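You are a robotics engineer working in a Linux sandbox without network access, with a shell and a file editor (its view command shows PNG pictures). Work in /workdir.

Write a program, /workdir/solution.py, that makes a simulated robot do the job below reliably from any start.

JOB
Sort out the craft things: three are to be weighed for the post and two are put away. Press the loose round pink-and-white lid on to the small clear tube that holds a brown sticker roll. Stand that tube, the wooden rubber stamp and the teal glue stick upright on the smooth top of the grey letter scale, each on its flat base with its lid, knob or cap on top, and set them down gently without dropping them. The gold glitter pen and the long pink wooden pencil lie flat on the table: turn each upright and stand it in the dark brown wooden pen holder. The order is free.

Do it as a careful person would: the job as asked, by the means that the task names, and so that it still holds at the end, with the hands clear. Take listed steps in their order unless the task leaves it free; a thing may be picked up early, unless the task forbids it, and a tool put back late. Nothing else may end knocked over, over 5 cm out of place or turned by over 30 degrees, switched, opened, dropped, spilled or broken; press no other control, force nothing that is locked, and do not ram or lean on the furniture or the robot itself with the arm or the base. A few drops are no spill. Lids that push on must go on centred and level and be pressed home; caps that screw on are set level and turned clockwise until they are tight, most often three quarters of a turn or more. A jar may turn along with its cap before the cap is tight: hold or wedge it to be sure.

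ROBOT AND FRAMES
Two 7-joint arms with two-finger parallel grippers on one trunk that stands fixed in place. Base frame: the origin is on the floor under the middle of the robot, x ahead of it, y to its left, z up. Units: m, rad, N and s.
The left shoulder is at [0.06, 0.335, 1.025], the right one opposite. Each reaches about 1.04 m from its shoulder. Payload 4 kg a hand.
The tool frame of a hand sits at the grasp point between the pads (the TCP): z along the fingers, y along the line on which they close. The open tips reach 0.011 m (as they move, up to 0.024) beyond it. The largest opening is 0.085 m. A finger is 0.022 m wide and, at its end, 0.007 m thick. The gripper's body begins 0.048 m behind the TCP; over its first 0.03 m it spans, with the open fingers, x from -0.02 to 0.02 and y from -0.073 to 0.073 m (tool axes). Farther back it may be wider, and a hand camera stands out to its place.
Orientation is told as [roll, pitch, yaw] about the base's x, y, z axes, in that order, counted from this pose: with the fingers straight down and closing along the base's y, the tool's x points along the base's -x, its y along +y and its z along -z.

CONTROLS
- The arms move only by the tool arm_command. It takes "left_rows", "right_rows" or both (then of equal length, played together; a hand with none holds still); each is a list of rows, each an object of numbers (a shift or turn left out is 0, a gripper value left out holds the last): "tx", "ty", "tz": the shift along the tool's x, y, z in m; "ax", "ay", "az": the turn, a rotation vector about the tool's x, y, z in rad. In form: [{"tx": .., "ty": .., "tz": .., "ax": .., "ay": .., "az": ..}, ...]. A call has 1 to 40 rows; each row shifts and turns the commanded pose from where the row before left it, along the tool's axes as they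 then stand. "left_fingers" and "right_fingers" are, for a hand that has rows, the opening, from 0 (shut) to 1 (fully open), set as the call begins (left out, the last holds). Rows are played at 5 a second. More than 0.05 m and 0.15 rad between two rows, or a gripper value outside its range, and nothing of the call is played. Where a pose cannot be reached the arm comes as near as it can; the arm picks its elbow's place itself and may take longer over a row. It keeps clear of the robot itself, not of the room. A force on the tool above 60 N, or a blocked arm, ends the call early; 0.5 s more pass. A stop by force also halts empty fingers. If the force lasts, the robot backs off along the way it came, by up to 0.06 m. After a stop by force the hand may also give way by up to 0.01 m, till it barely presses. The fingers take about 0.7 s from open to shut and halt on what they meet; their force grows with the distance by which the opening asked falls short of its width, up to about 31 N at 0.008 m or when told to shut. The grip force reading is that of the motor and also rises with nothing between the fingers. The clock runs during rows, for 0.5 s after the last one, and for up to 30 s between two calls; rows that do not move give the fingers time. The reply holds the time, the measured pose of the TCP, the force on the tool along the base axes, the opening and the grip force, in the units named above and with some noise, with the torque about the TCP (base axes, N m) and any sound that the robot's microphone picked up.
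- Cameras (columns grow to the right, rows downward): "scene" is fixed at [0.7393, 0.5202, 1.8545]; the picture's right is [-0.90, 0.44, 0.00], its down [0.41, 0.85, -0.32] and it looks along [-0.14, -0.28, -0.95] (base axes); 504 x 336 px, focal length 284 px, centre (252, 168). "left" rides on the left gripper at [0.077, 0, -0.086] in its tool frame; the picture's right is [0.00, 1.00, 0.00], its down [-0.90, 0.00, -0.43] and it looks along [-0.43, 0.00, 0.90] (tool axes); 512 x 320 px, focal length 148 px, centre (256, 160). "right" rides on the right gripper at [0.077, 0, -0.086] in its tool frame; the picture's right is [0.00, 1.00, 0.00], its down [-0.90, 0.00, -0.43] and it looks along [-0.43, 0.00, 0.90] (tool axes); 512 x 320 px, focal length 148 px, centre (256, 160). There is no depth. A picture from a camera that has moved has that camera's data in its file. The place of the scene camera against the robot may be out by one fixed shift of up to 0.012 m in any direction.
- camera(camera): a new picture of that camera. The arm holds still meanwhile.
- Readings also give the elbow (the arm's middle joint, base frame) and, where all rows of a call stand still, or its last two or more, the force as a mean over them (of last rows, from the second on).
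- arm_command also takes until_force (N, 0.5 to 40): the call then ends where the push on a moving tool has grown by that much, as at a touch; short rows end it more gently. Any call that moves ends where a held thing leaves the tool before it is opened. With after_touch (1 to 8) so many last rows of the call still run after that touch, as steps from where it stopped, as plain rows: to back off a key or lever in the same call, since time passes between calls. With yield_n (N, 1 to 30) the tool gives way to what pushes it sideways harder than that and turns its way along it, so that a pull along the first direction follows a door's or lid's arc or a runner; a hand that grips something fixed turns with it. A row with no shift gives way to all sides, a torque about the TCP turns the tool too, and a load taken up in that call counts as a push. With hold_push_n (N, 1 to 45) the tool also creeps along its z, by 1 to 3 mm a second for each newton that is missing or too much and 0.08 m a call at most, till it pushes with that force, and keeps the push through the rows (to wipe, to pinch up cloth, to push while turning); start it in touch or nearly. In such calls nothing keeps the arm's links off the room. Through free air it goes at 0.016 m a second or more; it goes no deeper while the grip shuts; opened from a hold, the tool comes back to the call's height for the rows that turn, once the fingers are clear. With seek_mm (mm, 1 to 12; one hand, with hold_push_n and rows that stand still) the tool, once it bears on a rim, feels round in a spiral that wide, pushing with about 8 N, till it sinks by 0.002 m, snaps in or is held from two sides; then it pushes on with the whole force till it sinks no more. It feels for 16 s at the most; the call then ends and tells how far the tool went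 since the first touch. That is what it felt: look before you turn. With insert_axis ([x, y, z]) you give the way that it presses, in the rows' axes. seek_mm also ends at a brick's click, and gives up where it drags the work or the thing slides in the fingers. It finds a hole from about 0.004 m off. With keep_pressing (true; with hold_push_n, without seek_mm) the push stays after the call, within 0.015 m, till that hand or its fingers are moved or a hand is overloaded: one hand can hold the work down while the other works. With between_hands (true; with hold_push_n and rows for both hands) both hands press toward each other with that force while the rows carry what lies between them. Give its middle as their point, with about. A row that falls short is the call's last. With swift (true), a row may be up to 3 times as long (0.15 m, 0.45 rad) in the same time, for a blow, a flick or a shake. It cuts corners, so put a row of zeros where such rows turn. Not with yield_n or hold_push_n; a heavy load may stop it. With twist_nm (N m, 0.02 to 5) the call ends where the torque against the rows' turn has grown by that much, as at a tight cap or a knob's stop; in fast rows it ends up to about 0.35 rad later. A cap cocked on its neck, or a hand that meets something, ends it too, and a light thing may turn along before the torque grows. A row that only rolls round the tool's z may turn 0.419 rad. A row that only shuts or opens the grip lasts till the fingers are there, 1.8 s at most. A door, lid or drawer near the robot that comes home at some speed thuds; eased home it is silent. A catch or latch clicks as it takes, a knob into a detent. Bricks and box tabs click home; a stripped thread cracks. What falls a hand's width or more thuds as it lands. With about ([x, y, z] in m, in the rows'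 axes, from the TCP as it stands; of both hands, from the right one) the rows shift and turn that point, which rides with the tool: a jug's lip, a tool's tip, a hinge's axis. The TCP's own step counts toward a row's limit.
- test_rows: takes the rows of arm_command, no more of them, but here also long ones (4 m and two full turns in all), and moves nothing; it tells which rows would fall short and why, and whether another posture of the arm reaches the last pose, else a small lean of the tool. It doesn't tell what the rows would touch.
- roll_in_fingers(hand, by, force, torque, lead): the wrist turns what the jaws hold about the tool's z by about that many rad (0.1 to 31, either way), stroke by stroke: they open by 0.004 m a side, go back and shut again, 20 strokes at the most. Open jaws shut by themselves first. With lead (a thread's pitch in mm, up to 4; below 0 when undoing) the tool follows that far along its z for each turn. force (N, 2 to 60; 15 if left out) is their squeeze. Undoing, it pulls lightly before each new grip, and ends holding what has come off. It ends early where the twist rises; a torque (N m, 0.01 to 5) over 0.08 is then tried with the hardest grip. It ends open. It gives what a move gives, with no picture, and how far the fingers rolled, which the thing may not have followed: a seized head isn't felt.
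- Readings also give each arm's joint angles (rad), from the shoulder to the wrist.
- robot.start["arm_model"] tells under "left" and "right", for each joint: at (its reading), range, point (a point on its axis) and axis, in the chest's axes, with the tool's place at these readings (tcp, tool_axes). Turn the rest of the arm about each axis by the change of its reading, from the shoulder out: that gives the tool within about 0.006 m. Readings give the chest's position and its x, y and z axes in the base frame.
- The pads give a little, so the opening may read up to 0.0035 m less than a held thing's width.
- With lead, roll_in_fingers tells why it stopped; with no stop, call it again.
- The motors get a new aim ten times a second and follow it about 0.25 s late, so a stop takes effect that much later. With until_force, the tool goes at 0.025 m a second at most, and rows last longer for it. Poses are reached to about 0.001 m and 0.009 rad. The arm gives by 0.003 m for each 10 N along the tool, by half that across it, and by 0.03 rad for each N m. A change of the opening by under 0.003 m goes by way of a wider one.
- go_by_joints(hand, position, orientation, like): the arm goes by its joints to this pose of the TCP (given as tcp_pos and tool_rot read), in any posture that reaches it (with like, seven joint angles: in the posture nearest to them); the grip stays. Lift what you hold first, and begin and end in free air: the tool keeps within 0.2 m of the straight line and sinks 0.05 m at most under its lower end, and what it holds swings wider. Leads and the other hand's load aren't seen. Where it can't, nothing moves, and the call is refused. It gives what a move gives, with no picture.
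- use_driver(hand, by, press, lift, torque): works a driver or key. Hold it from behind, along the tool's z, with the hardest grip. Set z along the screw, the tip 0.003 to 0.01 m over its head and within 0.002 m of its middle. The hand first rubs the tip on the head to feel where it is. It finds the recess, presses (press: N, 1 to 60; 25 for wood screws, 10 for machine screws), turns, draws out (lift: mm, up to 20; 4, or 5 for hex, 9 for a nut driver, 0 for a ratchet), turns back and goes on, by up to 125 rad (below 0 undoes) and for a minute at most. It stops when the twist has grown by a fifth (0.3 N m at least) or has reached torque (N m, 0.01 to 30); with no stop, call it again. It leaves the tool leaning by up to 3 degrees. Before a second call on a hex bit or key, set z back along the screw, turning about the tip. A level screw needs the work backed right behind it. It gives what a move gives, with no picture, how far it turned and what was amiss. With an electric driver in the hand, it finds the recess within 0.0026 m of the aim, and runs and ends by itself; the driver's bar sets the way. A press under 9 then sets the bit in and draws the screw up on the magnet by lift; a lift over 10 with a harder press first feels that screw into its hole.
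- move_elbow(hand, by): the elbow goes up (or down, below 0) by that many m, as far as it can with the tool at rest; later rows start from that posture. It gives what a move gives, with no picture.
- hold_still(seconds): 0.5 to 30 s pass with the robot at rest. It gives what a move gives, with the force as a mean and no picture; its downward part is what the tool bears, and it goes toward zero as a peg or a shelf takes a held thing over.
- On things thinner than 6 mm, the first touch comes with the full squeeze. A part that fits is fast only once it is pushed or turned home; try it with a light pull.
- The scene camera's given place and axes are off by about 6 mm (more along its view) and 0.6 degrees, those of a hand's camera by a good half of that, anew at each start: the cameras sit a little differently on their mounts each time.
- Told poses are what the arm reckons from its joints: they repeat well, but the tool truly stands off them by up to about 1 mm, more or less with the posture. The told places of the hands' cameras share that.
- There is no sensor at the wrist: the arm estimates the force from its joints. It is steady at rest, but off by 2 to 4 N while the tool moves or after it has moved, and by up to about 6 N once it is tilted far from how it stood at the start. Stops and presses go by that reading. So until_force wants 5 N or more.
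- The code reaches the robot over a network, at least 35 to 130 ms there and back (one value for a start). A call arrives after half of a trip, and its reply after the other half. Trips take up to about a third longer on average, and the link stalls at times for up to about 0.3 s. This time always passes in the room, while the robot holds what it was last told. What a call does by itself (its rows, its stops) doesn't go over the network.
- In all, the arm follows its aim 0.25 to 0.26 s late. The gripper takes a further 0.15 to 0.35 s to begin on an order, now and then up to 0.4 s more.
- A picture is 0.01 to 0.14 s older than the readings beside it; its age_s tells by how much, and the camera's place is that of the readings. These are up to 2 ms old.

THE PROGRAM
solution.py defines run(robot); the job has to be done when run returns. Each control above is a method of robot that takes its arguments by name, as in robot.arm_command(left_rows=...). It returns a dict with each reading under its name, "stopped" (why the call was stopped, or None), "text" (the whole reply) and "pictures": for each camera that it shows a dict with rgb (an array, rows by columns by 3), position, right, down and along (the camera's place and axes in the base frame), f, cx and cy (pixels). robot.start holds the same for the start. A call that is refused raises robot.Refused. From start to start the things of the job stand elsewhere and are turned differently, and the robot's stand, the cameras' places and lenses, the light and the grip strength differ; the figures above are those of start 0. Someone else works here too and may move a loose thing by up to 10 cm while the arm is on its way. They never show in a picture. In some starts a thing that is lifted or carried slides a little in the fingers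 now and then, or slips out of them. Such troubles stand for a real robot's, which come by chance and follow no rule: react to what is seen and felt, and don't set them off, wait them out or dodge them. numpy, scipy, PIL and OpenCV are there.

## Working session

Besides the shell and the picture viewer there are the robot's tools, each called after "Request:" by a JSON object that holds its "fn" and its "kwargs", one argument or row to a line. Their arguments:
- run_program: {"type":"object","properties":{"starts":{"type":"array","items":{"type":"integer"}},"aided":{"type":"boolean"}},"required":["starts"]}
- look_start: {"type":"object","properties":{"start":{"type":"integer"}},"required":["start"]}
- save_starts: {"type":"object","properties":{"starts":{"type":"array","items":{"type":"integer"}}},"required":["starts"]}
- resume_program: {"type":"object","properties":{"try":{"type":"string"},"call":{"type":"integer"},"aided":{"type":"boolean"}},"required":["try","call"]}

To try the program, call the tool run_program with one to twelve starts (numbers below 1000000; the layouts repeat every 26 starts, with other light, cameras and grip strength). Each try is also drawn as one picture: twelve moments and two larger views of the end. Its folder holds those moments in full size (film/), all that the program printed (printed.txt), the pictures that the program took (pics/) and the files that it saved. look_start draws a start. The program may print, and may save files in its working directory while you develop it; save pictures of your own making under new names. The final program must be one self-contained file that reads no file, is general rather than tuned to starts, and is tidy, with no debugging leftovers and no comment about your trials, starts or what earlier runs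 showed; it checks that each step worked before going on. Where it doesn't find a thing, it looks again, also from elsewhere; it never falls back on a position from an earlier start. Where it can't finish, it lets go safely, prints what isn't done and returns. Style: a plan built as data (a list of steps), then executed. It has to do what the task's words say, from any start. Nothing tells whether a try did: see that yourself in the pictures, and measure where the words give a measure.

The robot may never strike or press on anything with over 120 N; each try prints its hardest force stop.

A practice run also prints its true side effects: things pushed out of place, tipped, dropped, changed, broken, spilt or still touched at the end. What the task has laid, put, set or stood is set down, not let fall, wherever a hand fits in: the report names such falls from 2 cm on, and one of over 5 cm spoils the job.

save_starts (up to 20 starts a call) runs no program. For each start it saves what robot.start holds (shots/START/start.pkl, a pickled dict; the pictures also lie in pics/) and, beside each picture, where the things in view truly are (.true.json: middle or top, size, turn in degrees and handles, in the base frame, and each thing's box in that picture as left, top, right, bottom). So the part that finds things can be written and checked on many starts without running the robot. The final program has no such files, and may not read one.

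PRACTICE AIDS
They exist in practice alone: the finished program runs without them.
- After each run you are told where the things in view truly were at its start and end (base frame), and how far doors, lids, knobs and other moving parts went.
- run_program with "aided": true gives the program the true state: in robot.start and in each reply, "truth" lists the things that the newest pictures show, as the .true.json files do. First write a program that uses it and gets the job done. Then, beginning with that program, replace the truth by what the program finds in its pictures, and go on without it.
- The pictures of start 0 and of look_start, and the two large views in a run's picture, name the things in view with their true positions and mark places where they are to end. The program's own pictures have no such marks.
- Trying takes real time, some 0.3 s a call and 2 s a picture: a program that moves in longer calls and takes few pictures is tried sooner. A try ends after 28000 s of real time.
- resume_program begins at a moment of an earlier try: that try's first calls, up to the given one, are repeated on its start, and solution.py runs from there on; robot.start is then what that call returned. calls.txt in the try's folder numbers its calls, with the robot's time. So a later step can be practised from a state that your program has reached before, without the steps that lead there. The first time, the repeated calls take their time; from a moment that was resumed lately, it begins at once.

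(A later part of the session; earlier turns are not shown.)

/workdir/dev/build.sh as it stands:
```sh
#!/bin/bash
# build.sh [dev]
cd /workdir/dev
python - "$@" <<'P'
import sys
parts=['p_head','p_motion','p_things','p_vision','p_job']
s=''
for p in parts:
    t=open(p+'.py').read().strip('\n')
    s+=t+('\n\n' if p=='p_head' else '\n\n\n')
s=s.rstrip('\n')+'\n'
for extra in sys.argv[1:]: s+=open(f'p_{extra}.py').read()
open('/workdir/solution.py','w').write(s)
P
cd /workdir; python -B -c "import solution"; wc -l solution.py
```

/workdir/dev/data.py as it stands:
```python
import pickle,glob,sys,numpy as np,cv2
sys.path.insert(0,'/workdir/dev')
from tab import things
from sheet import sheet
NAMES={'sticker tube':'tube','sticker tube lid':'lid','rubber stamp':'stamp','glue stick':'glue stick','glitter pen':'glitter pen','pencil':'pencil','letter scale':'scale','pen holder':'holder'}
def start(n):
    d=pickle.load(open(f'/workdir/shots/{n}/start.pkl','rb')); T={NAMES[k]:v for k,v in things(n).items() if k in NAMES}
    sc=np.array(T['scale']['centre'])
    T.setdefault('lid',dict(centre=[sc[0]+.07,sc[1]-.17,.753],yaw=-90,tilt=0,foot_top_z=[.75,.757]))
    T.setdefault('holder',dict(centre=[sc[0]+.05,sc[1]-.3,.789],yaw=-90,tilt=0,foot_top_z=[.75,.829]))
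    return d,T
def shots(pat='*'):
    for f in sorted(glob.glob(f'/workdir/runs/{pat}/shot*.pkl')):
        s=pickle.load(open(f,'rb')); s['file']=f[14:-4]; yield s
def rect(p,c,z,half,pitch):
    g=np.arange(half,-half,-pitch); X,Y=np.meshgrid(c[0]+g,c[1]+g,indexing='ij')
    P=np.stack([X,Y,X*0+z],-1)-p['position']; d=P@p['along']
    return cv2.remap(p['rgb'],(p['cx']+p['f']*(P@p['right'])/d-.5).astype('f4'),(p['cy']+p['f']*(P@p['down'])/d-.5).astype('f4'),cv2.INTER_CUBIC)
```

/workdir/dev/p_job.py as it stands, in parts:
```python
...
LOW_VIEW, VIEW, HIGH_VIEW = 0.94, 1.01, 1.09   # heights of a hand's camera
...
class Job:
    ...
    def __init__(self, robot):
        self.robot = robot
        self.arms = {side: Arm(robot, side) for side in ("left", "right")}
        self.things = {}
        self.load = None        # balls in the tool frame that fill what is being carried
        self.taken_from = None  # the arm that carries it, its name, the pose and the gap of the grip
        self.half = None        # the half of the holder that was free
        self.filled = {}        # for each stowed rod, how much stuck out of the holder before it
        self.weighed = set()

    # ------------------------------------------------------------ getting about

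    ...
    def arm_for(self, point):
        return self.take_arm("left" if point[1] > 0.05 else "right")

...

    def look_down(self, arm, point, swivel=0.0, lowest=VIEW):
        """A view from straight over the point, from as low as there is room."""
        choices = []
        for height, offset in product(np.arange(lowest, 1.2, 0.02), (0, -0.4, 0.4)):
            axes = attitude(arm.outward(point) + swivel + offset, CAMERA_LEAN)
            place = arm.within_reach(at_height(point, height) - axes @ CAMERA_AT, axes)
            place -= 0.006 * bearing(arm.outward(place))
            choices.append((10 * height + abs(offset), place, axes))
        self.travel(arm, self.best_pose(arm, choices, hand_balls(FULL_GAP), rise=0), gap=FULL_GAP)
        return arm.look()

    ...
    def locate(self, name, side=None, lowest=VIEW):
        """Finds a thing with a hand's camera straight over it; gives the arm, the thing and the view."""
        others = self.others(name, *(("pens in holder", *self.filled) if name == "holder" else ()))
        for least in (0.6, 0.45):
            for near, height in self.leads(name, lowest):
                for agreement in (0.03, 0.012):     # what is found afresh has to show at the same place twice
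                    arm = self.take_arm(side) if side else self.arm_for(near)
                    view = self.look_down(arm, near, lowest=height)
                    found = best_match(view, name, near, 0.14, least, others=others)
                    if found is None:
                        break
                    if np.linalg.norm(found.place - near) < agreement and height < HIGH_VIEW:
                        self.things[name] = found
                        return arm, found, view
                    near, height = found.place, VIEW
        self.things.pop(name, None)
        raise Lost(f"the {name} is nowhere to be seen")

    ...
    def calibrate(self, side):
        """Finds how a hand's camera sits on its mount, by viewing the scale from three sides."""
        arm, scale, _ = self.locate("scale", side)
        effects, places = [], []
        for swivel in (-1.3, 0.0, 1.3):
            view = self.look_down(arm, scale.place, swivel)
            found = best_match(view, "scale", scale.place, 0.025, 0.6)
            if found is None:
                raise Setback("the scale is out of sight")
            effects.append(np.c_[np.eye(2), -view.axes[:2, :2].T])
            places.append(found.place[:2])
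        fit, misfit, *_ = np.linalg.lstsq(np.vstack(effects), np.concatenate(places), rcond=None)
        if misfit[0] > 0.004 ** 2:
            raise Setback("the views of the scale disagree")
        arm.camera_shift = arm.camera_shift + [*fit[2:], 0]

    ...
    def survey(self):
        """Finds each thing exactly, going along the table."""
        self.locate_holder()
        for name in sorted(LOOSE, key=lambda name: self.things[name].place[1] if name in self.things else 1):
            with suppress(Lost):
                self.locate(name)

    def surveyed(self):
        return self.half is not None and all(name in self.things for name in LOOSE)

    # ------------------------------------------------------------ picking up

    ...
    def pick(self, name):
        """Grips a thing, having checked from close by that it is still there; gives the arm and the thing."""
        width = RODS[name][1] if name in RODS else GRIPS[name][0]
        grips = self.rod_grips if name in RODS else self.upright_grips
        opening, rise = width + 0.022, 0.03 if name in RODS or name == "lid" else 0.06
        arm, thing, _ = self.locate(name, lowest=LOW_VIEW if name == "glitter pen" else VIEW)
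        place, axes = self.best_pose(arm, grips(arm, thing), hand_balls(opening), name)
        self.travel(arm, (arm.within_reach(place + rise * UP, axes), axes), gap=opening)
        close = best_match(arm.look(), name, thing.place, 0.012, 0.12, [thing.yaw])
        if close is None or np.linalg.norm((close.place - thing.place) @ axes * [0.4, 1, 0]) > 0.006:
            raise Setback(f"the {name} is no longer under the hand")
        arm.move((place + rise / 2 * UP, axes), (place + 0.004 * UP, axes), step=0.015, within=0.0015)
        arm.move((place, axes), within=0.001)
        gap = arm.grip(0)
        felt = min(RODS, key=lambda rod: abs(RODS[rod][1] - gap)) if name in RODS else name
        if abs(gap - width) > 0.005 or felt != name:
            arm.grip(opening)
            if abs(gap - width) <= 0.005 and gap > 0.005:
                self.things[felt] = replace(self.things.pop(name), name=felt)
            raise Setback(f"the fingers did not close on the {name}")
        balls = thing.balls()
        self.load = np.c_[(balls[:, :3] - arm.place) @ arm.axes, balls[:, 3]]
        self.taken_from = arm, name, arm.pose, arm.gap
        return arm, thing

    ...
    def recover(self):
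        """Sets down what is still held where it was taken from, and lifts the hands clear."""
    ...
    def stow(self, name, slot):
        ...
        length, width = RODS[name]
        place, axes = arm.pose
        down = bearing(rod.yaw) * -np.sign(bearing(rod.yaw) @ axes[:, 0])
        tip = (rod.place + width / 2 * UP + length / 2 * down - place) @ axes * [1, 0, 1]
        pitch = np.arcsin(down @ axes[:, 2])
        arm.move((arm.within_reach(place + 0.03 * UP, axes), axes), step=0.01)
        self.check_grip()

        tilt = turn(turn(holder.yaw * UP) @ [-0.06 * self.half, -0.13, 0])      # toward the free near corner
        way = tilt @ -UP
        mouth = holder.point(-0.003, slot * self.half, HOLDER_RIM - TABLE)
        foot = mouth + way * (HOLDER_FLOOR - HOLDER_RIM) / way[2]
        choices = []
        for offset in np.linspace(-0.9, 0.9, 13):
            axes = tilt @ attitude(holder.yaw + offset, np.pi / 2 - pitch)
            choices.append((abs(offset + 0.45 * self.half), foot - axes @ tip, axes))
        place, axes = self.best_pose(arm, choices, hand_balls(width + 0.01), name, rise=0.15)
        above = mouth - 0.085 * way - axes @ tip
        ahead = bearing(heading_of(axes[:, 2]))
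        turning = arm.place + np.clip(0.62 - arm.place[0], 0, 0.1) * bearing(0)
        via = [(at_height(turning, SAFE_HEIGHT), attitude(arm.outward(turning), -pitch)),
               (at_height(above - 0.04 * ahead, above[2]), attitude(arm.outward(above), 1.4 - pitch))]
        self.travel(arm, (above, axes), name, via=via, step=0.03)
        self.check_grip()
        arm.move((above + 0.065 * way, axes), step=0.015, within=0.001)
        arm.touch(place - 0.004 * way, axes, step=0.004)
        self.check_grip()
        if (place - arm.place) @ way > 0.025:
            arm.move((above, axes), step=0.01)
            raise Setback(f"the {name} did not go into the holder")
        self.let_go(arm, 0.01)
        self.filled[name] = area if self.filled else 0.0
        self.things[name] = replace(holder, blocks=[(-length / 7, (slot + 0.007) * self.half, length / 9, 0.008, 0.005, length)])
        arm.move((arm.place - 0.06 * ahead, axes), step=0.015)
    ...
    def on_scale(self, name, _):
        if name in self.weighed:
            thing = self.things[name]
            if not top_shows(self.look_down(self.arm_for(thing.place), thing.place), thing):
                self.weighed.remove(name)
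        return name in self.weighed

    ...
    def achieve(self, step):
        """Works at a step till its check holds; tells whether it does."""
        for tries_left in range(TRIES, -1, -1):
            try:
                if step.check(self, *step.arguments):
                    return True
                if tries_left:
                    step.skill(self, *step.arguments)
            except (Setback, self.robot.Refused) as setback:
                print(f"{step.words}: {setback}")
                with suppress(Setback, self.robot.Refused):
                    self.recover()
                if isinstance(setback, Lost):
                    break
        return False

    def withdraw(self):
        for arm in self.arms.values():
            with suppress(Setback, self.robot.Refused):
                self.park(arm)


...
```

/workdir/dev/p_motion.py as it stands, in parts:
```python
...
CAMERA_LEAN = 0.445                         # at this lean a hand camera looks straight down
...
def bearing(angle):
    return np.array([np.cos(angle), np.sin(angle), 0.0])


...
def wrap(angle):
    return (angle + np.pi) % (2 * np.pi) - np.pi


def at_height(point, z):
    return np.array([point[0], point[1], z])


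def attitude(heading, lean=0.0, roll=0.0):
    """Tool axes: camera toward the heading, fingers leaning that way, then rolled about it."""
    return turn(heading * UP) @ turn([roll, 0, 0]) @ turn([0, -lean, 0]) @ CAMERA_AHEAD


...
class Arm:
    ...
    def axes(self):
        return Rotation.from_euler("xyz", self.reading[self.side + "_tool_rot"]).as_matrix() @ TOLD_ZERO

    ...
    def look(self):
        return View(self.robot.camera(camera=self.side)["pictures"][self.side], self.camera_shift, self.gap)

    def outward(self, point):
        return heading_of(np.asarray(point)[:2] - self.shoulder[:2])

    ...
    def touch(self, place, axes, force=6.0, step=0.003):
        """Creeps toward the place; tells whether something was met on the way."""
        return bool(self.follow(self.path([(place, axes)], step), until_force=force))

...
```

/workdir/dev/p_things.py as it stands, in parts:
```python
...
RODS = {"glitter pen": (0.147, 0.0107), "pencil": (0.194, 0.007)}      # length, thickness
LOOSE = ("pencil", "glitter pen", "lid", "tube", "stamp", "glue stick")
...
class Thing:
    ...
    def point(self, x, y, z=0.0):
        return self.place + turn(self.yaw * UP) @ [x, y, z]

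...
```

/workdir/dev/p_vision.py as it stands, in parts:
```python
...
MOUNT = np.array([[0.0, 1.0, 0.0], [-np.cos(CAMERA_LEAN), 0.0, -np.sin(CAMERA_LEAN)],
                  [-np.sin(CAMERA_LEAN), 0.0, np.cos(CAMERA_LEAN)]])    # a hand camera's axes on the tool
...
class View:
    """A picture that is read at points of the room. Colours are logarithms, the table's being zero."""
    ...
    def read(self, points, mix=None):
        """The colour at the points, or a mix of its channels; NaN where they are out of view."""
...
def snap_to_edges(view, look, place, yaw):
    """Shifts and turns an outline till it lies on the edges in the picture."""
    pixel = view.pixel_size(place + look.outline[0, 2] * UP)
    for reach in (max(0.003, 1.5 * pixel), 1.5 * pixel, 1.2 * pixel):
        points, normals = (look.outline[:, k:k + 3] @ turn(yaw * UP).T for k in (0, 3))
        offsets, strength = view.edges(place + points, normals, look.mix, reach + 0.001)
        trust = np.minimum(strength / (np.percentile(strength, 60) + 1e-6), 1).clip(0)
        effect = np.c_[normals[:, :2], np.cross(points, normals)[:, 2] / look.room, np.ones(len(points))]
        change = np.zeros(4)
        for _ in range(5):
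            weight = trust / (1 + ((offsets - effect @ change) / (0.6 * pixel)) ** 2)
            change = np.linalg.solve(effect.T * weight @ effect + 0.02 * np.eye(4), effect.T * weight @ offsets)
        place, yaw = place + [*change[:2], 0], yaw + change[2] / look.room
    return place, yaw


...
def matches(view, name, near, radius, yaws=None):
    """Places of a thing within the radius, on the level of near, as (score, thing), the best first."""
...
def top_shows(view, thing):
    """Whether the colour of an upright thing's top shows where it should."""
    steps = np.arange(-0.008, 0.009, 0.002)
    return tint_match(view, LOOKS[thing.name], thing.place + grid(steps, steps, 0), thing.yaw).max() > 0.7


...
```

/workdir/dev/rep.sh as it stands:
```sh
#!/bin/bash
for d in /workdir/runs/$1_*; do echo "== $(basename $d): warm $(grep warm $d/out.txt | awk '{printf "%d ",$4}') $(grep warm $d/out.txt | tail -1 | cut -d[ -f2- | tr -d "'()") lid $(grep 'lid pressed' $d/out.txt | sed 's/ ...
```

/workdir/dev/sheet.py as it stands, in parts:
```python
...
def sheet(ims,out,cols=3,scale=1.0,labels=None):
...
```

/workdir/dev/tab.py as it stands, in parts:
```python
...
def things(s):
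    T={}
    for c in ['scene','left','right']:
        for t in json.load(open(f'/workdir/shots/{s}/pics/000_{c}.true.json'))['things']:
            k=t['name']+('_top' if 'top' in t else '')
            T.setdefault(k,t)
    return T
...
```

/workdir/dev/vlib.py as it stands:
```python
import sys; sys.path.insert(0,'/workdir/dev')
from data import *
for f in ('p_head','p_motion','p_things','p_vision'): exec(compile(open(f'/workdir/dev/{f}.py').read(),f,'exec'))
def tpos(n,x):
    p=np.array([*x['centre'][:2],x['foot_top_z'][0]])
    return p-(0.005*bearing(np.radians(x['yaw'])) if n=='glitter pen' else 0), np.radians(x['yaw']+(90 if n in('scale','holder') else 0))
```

```bash
cd /workdir/dev; cat > ed.py <<'E'
def sub(s,a,b):
    assert s.count(a)==1,(s.count(a),a)
    return s.replace(a,b)
def between(s,a,b,new):
    i=s.index(a); j=s.index(b,i) if b else len(s)
    return s[:i]+new+s[j:]
E
python - <<'E'
from ed import *
s=open('p_job.py').read()
s=sub(s,'''                if step.check''','''                self.recover()
                if step.check''')
s=sub(s,'''                with suppress(Setback, self.robot.Refused):
                    self.recover()
''','')
s=sub(s,'''    def withdraw(self):
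''','''    def withdraw(self):
        with suppress(Setback, self.robot.Refused):
            self.recover()
''')
s=sub(s,'''                self.locate(name)

    def surveyed(self):
        return self.half is not None and all(name in self.things for name in LOOSE)
''','''                self.locate(name)
        self.toured = True

    def surveyed(self):
        return self.toured
''')
s=sub(s,'''        self.weighed = set()
''','''        self.weighed = set()
        self.toured = False
''')
s=sub(s,"<= 0.005 and gap > 0.005:","<= 0.005:       # it is the other rod")
open('p_job.py','w').write(s)
E
./build.sh log
```

```text
1052 solution.py
```

Request:
{"fn": "run_program", "kwargs": {
  "starts": [21,25,27,29,30,19],
  "aided": true
}}

```text
start 21: the program ran to its end; ended at 328 s after 187 calls; force stops 0; side effects: none; picture: runs/016_start21/film.png
truly, at the start (base frame, m): sticker tube middle [0.6, -0.12, 0.776], turned -90.0 degrees; rubber stamp middle [0.742, 0.405, 0.789], turned 78.0 degrees; letter scale pan top [0.648, 0.05, 0.768], turned -90.0 degrees; glue stick middle [0.629, 0.341, 0.798], turned 43.0 degrees; glitter pen middle [0.48, -0.439, 0.756], turned -90.0 degrees; pen holder top [0.68, -0.25, 0.753], turned -90.0 degrees; pencil middle [0.723, 0.552, 0.754], turned -134.0 degrees; sticker roll middle [0.6, -0.12, 0.776], turned -90.0 degrees; letter scale tare button middle [0.544, -0.005, 0.769], slid to -0.0 (shut 0.0, open 0.002); letter scale middle [0.63, 0.05, 0.759], turned -90.0 degrees; book charm pen middle [0.688, -0.259, 0.828], turned -160.0 degrees; gel pen middle [0.69, -0.283, 0.824], turned 170.0 degrees; pen holder middle [0.68, -0.25, 0.789], turned -90.0 degrees; sticker tube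 lid middle [0.7, -0.12, 0.753], turned -90.0 degrees
truly, at the end (base frame, m): sticker tube middle [0.649, 0.008, 0.794], turned -82.0 degrees; rubber stamp middle [0.676, 0.073, 0.807], turned 49.0 degrees; letter scale pan top [0.648, 0.05, 0.768], turned -90.0 degrees; glue stick middle [0.611, 0.08, 0.816], turned 18.0 degrees; glitter pen middle [0.671, -0.22, 0.821], turned -23.0 degrees; pen holder top [0.68, -0.25, 0.753], turned -90.0 degrees; pencil middle [0.662, -0.226, 0.845], turned 156.0 degrees; gel pen middle [0.69, -0.283, 0.824], turned 170.0 degrees
truly, parts that move: letter scale tare button slides from 0 (shut) to 2 (open) mm: -0 at the start, -0 to -0 on the way, -0 at the end; stapler arm turns from 0 (shut) to 9 (open) degrees: -0 at the start, -0 to -0 on the way, -0 at the end; pen button slides from 0 (shut) to 4 (open) mm: -0 at the start, -0 to -0 on the way, -0 at the end

start 25: the program ran to its end; ended at 333 s after 190 calls; force stops 0; side effects: none; picture: runs/016_start25/film.png
truly, at the start (base frame, m): sticker tube middle [0.6, -0.17, 0.776], turned -90.0 degrees; rubber stamp middle [0.513, 0.303, 0.789], turned 135.0 degrees; letter scale pan top [0.648, 0.0, 0.768], turned -90.0 degrees; glue stick middle [0.712, 0.359, 0.798], turned -3.0 degrees; glitter pen middle [0.549, -0.51, 0.756], turned -49.0 degrees; pen holder top [0.68, -0.3, 0.753], turned -90.0 degrees; pencil middle [0.592, 0.447, 0.754], turned -87.0 degrees; book charm pen middle [0.688, -0.31, 0.828], turned -160.0 degrees; sticker roll middle [0.6, -0.17, 0.776], turned -90.0 degrees; gel pen middle [0.69, -0.333, 0.824], turned 170.0 degrees; pen holder middle [0.68, -0.3, 0.789], turned -90.0 degrees; letter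 scale tare button middle [0.544, -0.055, 0.769], slid to -0.0 (shut 0.0, open 0.002); sticker tube lid middle [0.7, -0.17, 0.753], turned -90.0 degrees; letter scale middle [0.63, 0.0, 0.759], turned -90.0 degrees
truly, at the end (base frame, m): sticker tube middle [0.649, -0.043, 0.794], turned -81.0 degrees; rubber stamp middle [0.677, 0.02, 0.807], turned 112.0 degrees; letter scale pan top [0.648, 0.0, 0.768], turned -90.0 degrees; glue stick middle [0.61, 0.03, 0.816], turned -33.0 degrees; glitter pen middle [0.671, -0.27, 0.82], turned -25.0 degrees; pen holder top [0.68, -0.3, 0.753], turned -90.0 degrees; pencil middle [0.662, -0.276, 0.845], turned -27.0 degrees; gel pen middle [0.69, -0.333, 0.824], turned 170.0 degrees; book charm pen middle [0.688, -0.309, 0.828], turned -159.0 degrees
truly, parts that move: letter scale tare button slides from 0 (shut) to 2 (open) mm: -0 at the start, -0 to -0 on the way, -0 at the end; stapler arm turns from 0 (shut) to 9 (open) degrees: -0 at the start, -0 to -0 on the way, -0 at the end; pen button slides from 0 (shut) to 4 (open) mm: -0 at the start, -0 to -0 on the way, -0 at the end

start 27: the program ran to its end; ended at 445 s after 250 calls; force stops 0; side effects: none; picture: runs/016_start27/film.png
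truly, at the start (base frame, m): sticker tube middle [0.7, -0.17, 0.776], turned -90.0 degrees; rubber stamp middle [0.676, 0.149, 0.789], turned -133.0 degrees; letter scale pan top [0.748, 0.0, 0.768], turned -90.0 degrees; glue stick middle [0.772, 0.278, 0.798], turned 64.0 degrees; glitter pen middle [0.756, -0.464, 0.756], turned -134.0 degrees; pen holder top [0.78, -0.3, 0.753], turned -90.0 degrees; pencil middle [0.581, 0.458, 0.754], turned -88.0 degrees; sticker roll middle [0.7, -0.17, 0.776], turned -90.0 degrees; book charm pen middle [0.788, -0.31, 0.828], turned -160.0 degrees; gel pen middle [0.79, -0.333, 0.824], turned 170.0 degrees; pen holder middle [0.78, -0.3, 0.789], turned -90.0 degrees; letter scale middle [0.73, 0.0, 0.759], turned -90.0 degrees; sticker tube lid middle [0.8, -0.17, 0.753], turned -90.0 degrees
truly, at the end (base frame, m): rubber stamp middle [0.776, 0.024, 0.807], turned -140.0 degrees; letter scale pan top [0.748, 0.0, 0.768], turned -90.0 degrees; glue stick middle [0.71, 0.031, 0.816], turned 44.0 degrees; glitter pen middle [0.771, -0.271, 0.82], turned -23.0 degrees; pen holder top [0.78, -0.3, 0.753], turned -90.0 degrees; pencil middle [0.762, -0.277, 0.845], turned -26.0 degrees
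truly, parts that move: letter scale tare button slides from 0 (shut) to 2 (open) mm: -0 at the start, -0 to -0 on the way, -0 at the end; pen button slides from 0 (shut) to 4 (open) mm: -0 at the start, -0 to -0 on the way, -0 at the end

start 29: the program ran to its end; ended at 305 s after 184 calls; force stops 0; side effects: none; picture: runs/016_start29/film.png
truly, at the start (base frame, m): sticker tube middle [0.6, -0.12, 0.776], turned -90.0 degrees; rubber stamp middle [0.715, 0.336, 0.789], turned -61.0 degrees; letter scale pan top [0.648, 0.05, 0.768], turned -90.0 degrees; glue stick middle [0.494, 0.29, 0.798], turned -28.0 degrees; glitter pen middle [0.49, -0.185, 0.756], turned 77.0 degrees; pen holder top [0.68, -0.25, 0.753], turned -90.0 degrees; pencil middle [0.558, 0.502, 0.754], turned -180.0 degrees; book charm pen middle [0.688, -0.259, 0.828], turned -160.0 degrees; sticker roll middle [0.6, -0.12, 0.776], turned -90.0 degrees; gel pen middle [0.69, -0.283, 0.824], turned 170.0 degrees; pen holder middle [0.68, -0.25, 0.789], turned -90.0 degrees; letter scale tare button middle [0.544, -0.005, 0.769], slid to -0.0 (shut 0.0, open 0.002); sticker tube lid middle [0.7, -0.12, 0.753], turned -90.0 degrees; letter scale middle [0.63, 0.05, 0.759], turned -90.0 degrees; bear sticky note pack middle [0.826, -0.23, 0.752], turned -90.0 degrees; wrapped craft mat middle [0.831, -0.139, 0.751], turned -91.0 degrees
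truly, at the end (base frame, m): sticker tube middle [0.647, 0.008, 0.794], turned -82.0 degrees; rubber stamp middle [0.675, 0.073, 0.807], turned -84.0 degrees; letter scale pan top [0.648, 0.05, 0.768], turned -90.0 degrees; glue stick middle [0.609, 0.08, 0.816], turned -47.0 degrees; glitter pen middle [0.671, -0.22, 0.82], turned -24.0 degrees; pen holder top [0.68, -0.25, 0.753], turned -90.0 degrees; pencil middle [0.662, -0.226, 0.845], turned -25.0 degrees
truly, parts that move: letter scale tare button slides from 0 (shut) to 2 (open) mm: -0 at the start, -0 to -0 on the way, -0 at the end; stapler arm turns from 0 (shut) to 9 (open) degrees: -0 at the start, -0 to -0 on the way, -0 at the end; pen button slides from 0 (shut) to 4 (open) mm: -0 at the start, -0 to -0 on the way, -0 at the end

start 30: the program ran to its end; ended at 352 s after 195 calls; force stops 0; side effects: none; picture: runs/016_start30/film.png
truly, at the start (base frame, m): sticker tube middle [0.65, -0.17, 0.776], turned -90.0 degrees; rubber stamp middle [0.732, 0.269, 0.789], turned -3.0 degrees; letter scale pan top [0.698, 0.0, 0.768], turned -90.0 degrees; glue stick middle [0.692, 0.213, 0.798], turned -28.0 degrees; glitter pen middle [0.663, -0.459, 0.756], turned -52.0 degrees; pen holder top [0.73, -0.3, 0.753], turned -90.0 degrees; pencil middle [0.771, 0.41, 0.754], turned 104.0 degrees; sticker roll middle [0.65, -0.17, 0.776], turned -90.0 degrees; book charm pen middle [0.738, -0.31, 0.828], turned -160.0 degrees; gel pen middle [0.74, -0.333, 0.824], turned 170.0 degrees; letter scale tare button middle [0.594, -0.055, 0.769], slid to -0.0 (shut 0.0, open 0.002); pen holder middle [0.73, -0.3, 0.789], turned -90.0 degrees; letter scale middle [0.68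, 0.0, 0.759], turned -90.0 degrees; sticker tube lid middle [0.75, -0.17, 0.753], turned -90.0 degrees
truly, at the end (base frame, m): sticker tube middle [0.7, -0.043, 0.794], turned -81.0 degrees; rubber stamp middle [0.726, 0.023, 0.807], turned -57.0 degrees; letter scale pan top [0.698, 0.0, 0.768], turned -90.0 degrees; glue stick middle [0.661, 0.03, 0.816], turned -44.0 degrees; glitter pen middle [0.72, -0.27, 0.821], turned -24.0 degrees; pen holder top [0.73, -0.3, 0.753], turned -90.0 degrees; pencil middle [0.712, -0.277, 0.845], turned -31.0 degrees
truly, parts that move: letter scale tare button slides from 0 (shut) to 2 (open) mm: -0 at the start, -0 to -0 on the way, -0 at the end; stapler arm turns from 0 (shut) to 9 (open) degrees: -0 at the start, -0 to -0 on the way, -0 at the end; pen button slides from 0 (shut) to 4 (open) mm: -0 at the start, -0 to -0 on the way, -0 at the end

start 19: the program ran to its end; ended at 319 s after 187 calls; force stops 0; side effects: none; picture: runs/016_start19/film.png
truly, at the start (base frame, m): sticker tube middle [0.7, -0.12, 0.776], turned -90.0 degrees; rubber stamp middle [0.798, 0.339, 0.789], turned -64.0 degrees; letter scale pan top [0.748, 0.05, 0.768], turned -90.0 degrees; glue stick middle [0.594, 0.221, 0.798], turned -55.0 degrees; glitter pen middle [0.779, -0.393, 0.756], turned -117.0 degrees; pen holder top [0.78, -0.25, 0.753], turned -90.0 degrees; pencil middle [0.652, 0.338, 0.754], turned -48.0 degrees; sticker roll middle [0.7, -0.12, 0.776], turned -90.0 degrees; letter scale tare button middle [0.644, -0.005, 0.769], slid to -0.0 (shut 0.0, open 0.002); book charm pen middle [0.788, -0.259, 0.828], turned -160.0 degrees; gel pen middle [0.79, -0.283, 0.824], turned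 170.0 degrees; pen holder middle [0.78, -0.25, 0.789], turned -90.0 degrees; sticker tube lid middle [0.8, -0.12, 0.753], turned -90.0 degrees; letter scale middle [0.73, 0.05, 0.759], turned -90.0 degrees
truly, at the end (base frame, m): sticker tube middle [0.747, 0.01, 0.794], turned -81.0 degrees; rubber stamp middle [0.784, 0.079, 0.807], turned -85.0 degrees; letter scale pan top [0.748, 0.05, 0.768], turned -90.0 degrees; glue stick middle [0.707, 0.079, 0.816], turned -66.0 degrees; glitter pen middle [0.769, -0.219, 0.83], turned 157.0 degrees; pen holder top [0.78, -0.25, 0.753], turned -90.0 degrees; pencil middle [0.762, -0.226, 0.845], turned 153.0 degrees
truly, parts that move: letter scale tare button slides from 0 (shut) to 2 (open) mm: -0 at the start, -0 to -0 on the way, -0 at the end; pen button slides from 0 (shut) to 4 (open) mm: -0 at the start, -0 to -0 on the way, -0 at the end
```

```bash
cd /workdir/dev; ./rep.sh 016
```

```text
== 016_start19: warm 0 0 147 151 751 722 697  gli, [-11, 31, 41], pen, [-18, 24, 56], cha, [8, -8, 39]] lid  [ 0.  0. 29.] 
  93.5 #18 BADLOC glitter pen right [4.1 4.7] 0.3
 248.0 #48 BADLOC scale left [7.1 6.7] 0.1
== 016_start21: warm 0 0 365 329 876 795 804  gli, [-9, 30, 32], pen, [-18, 24, 56], cha, [8, -9, 39]] lid  [ 1.  0. 29.] 
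== 016_start25: warm 0 0 269 250 763 710 667  gli, [-9, 30, 31], pen, [-18, 24, 56], cha, [8, -9, 39]] lid  [ 0.  0. 29.] 
== 016_start27: warm 0 0 391 414 379 381 431 382 416 423 404 971  gli, [-9, 29, 31], pen, [-18, 23, 56], cha, [8, -9, 39]] lid  [ 0.  0. 29.] 
  66.0 #11 BADLOC glitter pen right [0.1 4.2] 0.2
  98.8 #19 MOVED glitter pen [0.756, -0.464, 0.756] [0.685, -0.414, 0.756] 0 ('locate<pick', 'glitter pen')
stand the pencil in the holder: the pencil is no longer under the hand
stand the pencil in the holder: the pencil is no longer under the hand
stand the pencil in the holder: the pencil is no longer under the hand
stand the pencil in the holder: the pencil is no longer under the hand
stand the pencil in the holder: the pencil is no longer under the hand
stand the pencil in the holder: the pencil is no longer under the hand
== 016_start29: warm 0 0 293 297 918 903 829  gli, [-9, 30, 31], pen, [-18, 24, 56], cha, [8, -9, 39]] lid  [ 0.  0. 30.] 
 113.4 #23 SLID glitter pen check gap 0.0109 [-42.6   0.6  22.4] [0.678, -0.222, 0.824] tilt 98
== 016_start30: warm 0 0 236 220 195 760 774 797  gli, [-10, 30, 32], pen, [-18, 23, 56], cha, [5, 16, 30]] lid  [ 0.  0. 29.] 
 138.3 #26 MOVED pencil [0.771, 0.41, 0.754] [0.75, 0.468, 0.753] 30 ('pick<stow', 'pencil')
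stand the pencil in the holder: the pencil is no longer under the hand
 147.7 #27 MOVED pencil [0.75, 0.468, 0.753] [0.743, 0.491, 0.753] 30 ('locate<stow', 'holder')
 210.2 #37 MOVED charm [0.738, -0.306, 0.827] [0.735, -0.284, 0.819] 78 ('locate<pick', 'lid')
```

```bash
cd /workdir/dev; python - <<'E'
from vlib import *
for st in (30,25,19,21,27,29):
    last=None; out=[]
    for s in shots(f'016_start{st}'):
        c=s['truth'].get('charm')
        if c and (c['centre'],c['yaw'],c['tilt'])!=last:
            last=(c['centre'],c['yaw'],c['tilt']); out.append((s['file'][-3:],s['tag'],s['name'],s['reading'].get('time_s'),last))
    print(st); [print('  ',*o) for o in out]
L=lambda st,n:pickle.load(open(f'/workdir/runs/016_start{st}/shot{n:03d}.pkl','rb'))
S=[s for s in shots('016_start27') if s['tag']=='pick<stow' and s['name']=='pencil']
for s in S:
    v=View(s['pic'],s['shift'],s['reading']['left_finger_gap']); p,y=tpos('pencil',s['truth']['pencil'])
    print(s['file'],[(round(a,2),((t.place-p)*1000).round()) for a,t in matches(v,'pencil',p,0.012,[y])])
S=[S[0],L(19,47),L(19,17),L(19,19)]
sheet([s['pic']['rgb'] for s in S],'/tmp/a.png',2,1.2,[str((s['tag'],s['name'])) for s in S])
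E
grep -E "scale" ../runs/016_start19/out.txt
```

```text
30
   000 sketch None 12.0 ([0.738, -0.31, 0.828], -160.0, 74)
   023 locate holder 124.8 ([0.738, -0.309, 0.828], -159.0, 74)
   035 locate holder 205.3 ([0.738, -0.306, 0.827], -152.0, 74)
   037 locate<pick lid 210.2 ([0.735, -0.284, 0.819], -115.0, 78)
25
   000 sketch None 12.0 ([0.688, -0.31, 0.828], -160.0, 74)
   023 locate holder 134.1 ([0.688, -0.309, 0.828], -159.0, 74)
19
   000 sketch None 11.9 ([0.788, -0.259, 0.828], -160.0, 74)
   023 locate holder 131.5 ([0.788, -0.259, 0.828], -158.0, 74)
   031 locate holder 178.1 ([0.788, -0.258, 0.828], -156.0, 74)
21
   000 sketch None 12.0 ([0.688, -0.259, 0.828], -160.0, 74)
   023 locate holder 130.0 ([0.688, -0.259, 0.828], -159.0, 74)
   031 locate holder 183.4 ([0.688, -0.259, 0.828], -158.0, 74)
27
   000 sketch None 12.0 ([0.788, -0.31, 0.828], -160.0, 74)
   026 locate holder 135.4 ([0.788, -0.309, 0.828], -158.0, 74)
29
   000 sketch None 12.0 ([0.688, -0.259, 0.828], -160.0, 74)
   023 locate holder 123.6 ([0.688, -0.259, 0.828], -159.0, 74)
   031 locate holder 171.0 ([0.688, -0.259, 0.828], -158.0, 74)
016_start27/shot029 [(1.02, array([  1., -18.,   0.]))]
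016_start27/shot032 [(1.02, array([  1., -18.,   0.]))]
016_start27/shot035 [(1.02, array([  1., -18.,   0.]))]
016_start27/shot038 [(1.02, array([  1., -18.,   0.]))]
016_start27/shot073 [(1.02, array([  1., -17.,   0.]))]
016_start27/shot076 [(1.02, array([  1., -18.,   0.]))]
016_start27/shot079 [(1.02, array([  1., -18.,   0.]))]
  29.6 #2 loc scale left [ 2.  -1.5] 0.1
  50.2 #6 loc scale right [4.3 6.5] -0.1
 211.9 #40 loc scale left [1.2 2.3] 0.1
 248.0 #48 BADLOC scale left [7.1 6.7] 0.1
 271.4 #56 loc scale left [-2.9 -1.9] 0.3
```

View /tmp/a.png

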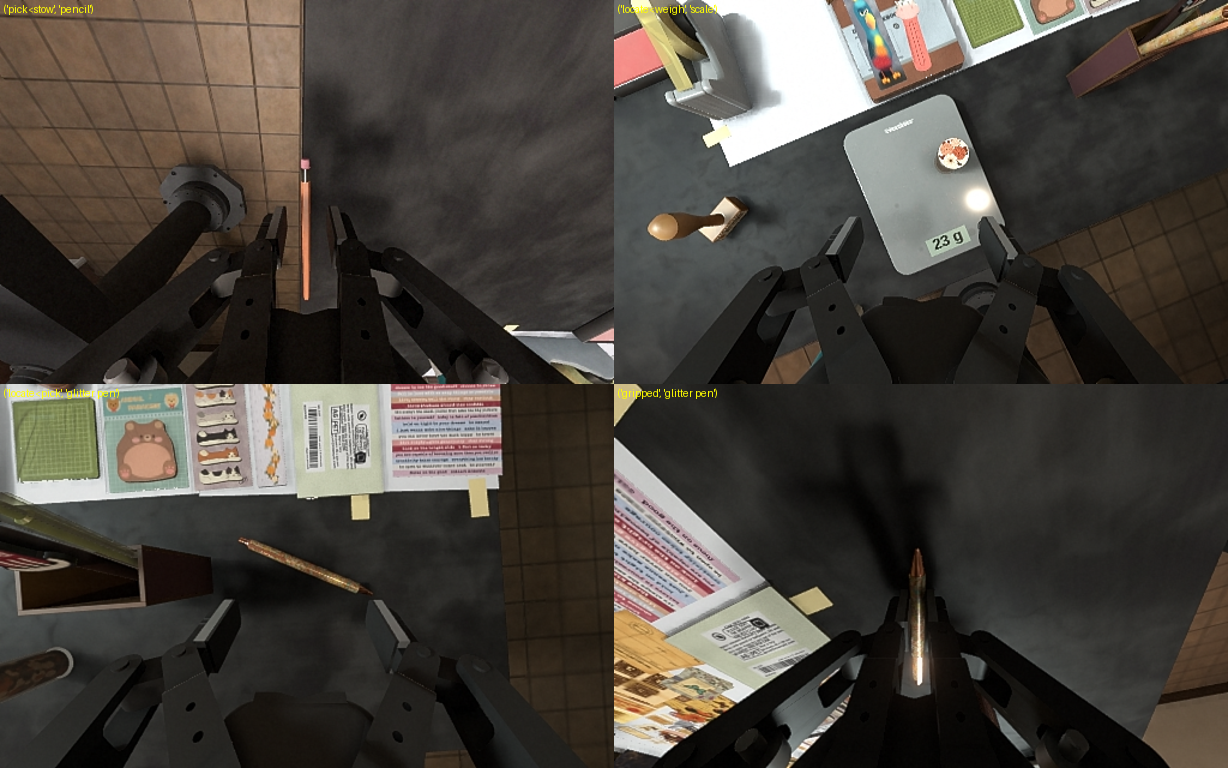

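```bash
cd /workdir/dev; export OMP_NUM_THREADS=1 OPENBLAS_NUM_THREADS=1; cat > t23.py <<'E'
from vlib import *
import collections
np.set_printoptions(linewidth=220,suppress=True)
R=collections.defaultdict(list)
for pat in sys.argv[1:]:
  for s in shots(pat):
    n=s['name']; T=s['truth']
    if s['cam']=='scene' or not s.get('reading') or n is None: continue
    if not(s['tag'].startswith('pick') or n=='scale' and s['tag'].startswith('locate<weigh')): continue
    p,y=tpos('tube' if n=='closed tube' else n,T['tube' if n=='closed tube' else n])
    if p[2]>0.752 or s['file'].startswith(('012_start21','012_start27','012_start29')): continue
    v=View(s['pic'],s['shift'],s['reading'][s['cam']+'_finger_gap'])
    if n=='scale':
        c=matches(v,n,p+[.003,.002,0],0.14); 
    else:
        if np.linalg.norm((np.array(s['reading'][s['cam']+'_tcp_pos'])-p)[:2])>0.075: continue
        c=matches(v,n,p,0.012,[y])
    if not c: print(s['file'],n,'none'); continue
    e=(c[0][1].place-p)*1000
    e=[e@bearing(y),e@bearing(y+np.pi/2)] if n in RODS or n=='scale' else (e@(v.axes.T@MOUNT))[:2]
    R[n].append([c[0][0],*e,np.degrees(wrap(2*(c[0][1].yaw-y)))/2])
    if n=='scale' and np.abs(e).max()>3: print(s['file'],np.round(R[n][-1],1))
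for k,a in R.items(): print(k,len(a),*np.percentile(a,[0,5,95,100],axis=0).T.round(1))
E
python t23.py '011_*' '012_*' '016_*'; grep -E "held pencil|held glitter" ../runs/016_start*/out.txt | grep -E "0\.8[2-5][0-9]\] tilt" | cut -c9-150
```

```text
016_start19/shot039 [ 1.  -2.2  5.6  0.1]
glitter pen 17 [0.7 0.9 1.  1. ] [-4.5 -4.4  3.1  3.1] [-2.5 -1.9  2.4  4.7] [-0.3 -0.3  1.   1.1]
pencil 25 [0.5 0.5 1.  1. ] [-5.6 -3.5 18.  18.5] [-1.8 -0.9  2.1  2.4] [-0.6 -0.5  0.6  0.6]
lid 17 [1. 1. 1. 1.] [-1.8 -1.5  2.4  2.5] [-2.1 -1.4  2.   2.1] [0. 0. 0. 0.]
scale 51 [1. 1. 1. 1.] [-2.2 -1.4  1.4  2.2] [-1.4 -1.2  2.1  5.6] [-0.8 -0.7  0.2  0.2]
closed tube 17 [0.9 0.9 1.  1. ] [-1.7 -1.5  1.6  1.7] [-2.5 -1.8  1.8  2. ] [0. 0. 0. 0.]
stamp 17 [0.8 0.8 0.9 1. ] [-0.6 -0.6  2.1  2.2] [-2.4 -1.5  1.1  1.4] [-0.7 -0.6  0.8  1. ]
glue stick 17 [0.8 0.9 1.  1. ] [-2.7 -2.1  1.4  1.5] [-2.2 -2.   1.4  1.6] [0. 0. 0. 0.]
016_start19/out.txt: 122.9 #23 held glitter pen check gap 0.0108 [-28.5   0.6  21.9] [0.776, -0.222, 0.837] tilt 98
016_start21/out.txt: 120.7 #23 held glitter pen check gap 0.0108 [-41.5   0.9  24.3] [0.677, -0.223, 0.826] tilt 98
016_start21/out.txt: 170.1 #31 held pencil check gap 0.0068 [-65.1  -0.7  28.8] [0.674, -0.233, 0.853] tilt 98
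016_start25/out.txt: 124.8 #23 held glitter pen check gap 0.0108 [-43.    0.1  24. ] [0.677, -0.273, 0.823] tilt 98
016_start25/out.txt: 171.8 #31 held pencil check gap 0.0068 [-63.2  -0.7  29.6] [0.675, -0.284, 0.856] tilt 98
016_start27/out.txt: 126.2 #26 held glitter pen check gap 0.0108 [-32.8  -0.1  19.9] [0.778, -0.272, 0.823] tilt 97
016_start27/out.txt: 420.2 #84 held pencil check gap 0.0067 [-63.6  -0.2  28.4] [0.774, -0.284, 0.853] tilt 98
016_start29/out.txt: 157.4 #31 held pencil check gap 0.0067 [-64.8   0.1  28.5] [0.675, -0.233, 0.851] tilt 98
016_start30/out.txt: 116.1 #23 held glitter pen check gap 0.0108 [-41.4   0.4  22.4] [0.724, -0.272, 0.825] tilt 98
016_start30/out.txt: 188.7 #35 held pencil check gap 0.0069 [-64.8  -0.1  26.1] [0.722, -0.284, 0.854] tilt 100
```

```bash
cd /workdir/dev; export OMP_NUM_THREADS=1 OPENBLAS_NUM_THREADS=1; python - <<'E'
from ed import *
s=open('p_vision.py').read()
s=sub(s,"for reach in (max(0.003, 1.5 * pixel), 1.5 * pixel, 1.2 * pixel):","for reach in (max(look.inside, 0.003, 1.5 * pixel), 1.5 * pixel, 1.2 * pixel):")
open('p_vision.py','w').write(s)
s=open('p_job.py').read()
s=sub(s,"[0.4, 1, 0]) > 0.006","[0.22, 1, 0]) > 0.007")
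s=sub(s,"[-0.06 * self.half, -0.13, 0]","[-0.06 * self.half, -0.17, 0]")
s=sub(s,"holder.point(-0.003, slot","holder.point(-0.005, slot")
s=sub(s,"arm.touch(place - 0.004 * way, axes, step=0.004)","arm.touch(place + (0.002 if name == \"pencil\" else -0.003) * way, axes, step=0.003)    # the pen must not click")
s=sub(s,'''                    view = self.look_down(arm, near, lowest=height)
''','''                    view = self.look_down(arm, near, square_to(yaw, arm.outward(near)), height)
''')
s=sub(s,'''        for least in (0.6, 0.45):
''','''        yaw = self.things[name].yaw if name in self.things else 0.0
        for least in (0.6, 0.45):
''')
s=sub(s,"near, height = found.place, VIEW","near, yaw, height = found.place, found.yaw, VIEW")
s=sub(s,'''def look_down(self, arm, point, swivel=0.0, lowest=VIEW):''','''def look_down(self, arm, point, heading, lowest=VIEW):''')
s=sub(s,"attitude(arm.outward(point) + swivel + offset, CAMERA_LEAN)","attitude(heading + offset, CAMERA_LEAN)")
s=sub(s,"self.look_down(arm, scale.place, swivel)","self.look_down(arm, scale.place, arm.outward(scale.place) + swivel)")
s=sub(s,'''            if not top_shows(self.look_down(self.arm_for(thing.place), thing.place), thing):
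''','''            arm = self.arm_for(thing.place)
            if not top_shows(self.look_down(arm, thing.place, arm.outward(thing.place)), thing):
''')
open('p_job.py','w').write(s)
s=open('p_motion.py').read()
s=sub(s,'''def at_height(''','''def square_to(yaw, heading):
    """The heading nearest to the given one that is along or across the yaw."""
    return heading + wrap(4 * (yaw - heading)) / 4


def at_height(''')
open('p_motion.py','w').write(s)
E
python t23.py '011_*' '012_*' '016_*' | grep -E "scale|start"; ./build.sh log
```

```text
scale 51 [1. 1. 1. 1.] [-1.6 -1.2  1.3  1.6] [-1.4 -1.2  2.1  2.3] [-0.8 -0.7  0.2  0.2]
1059 solution.py
```

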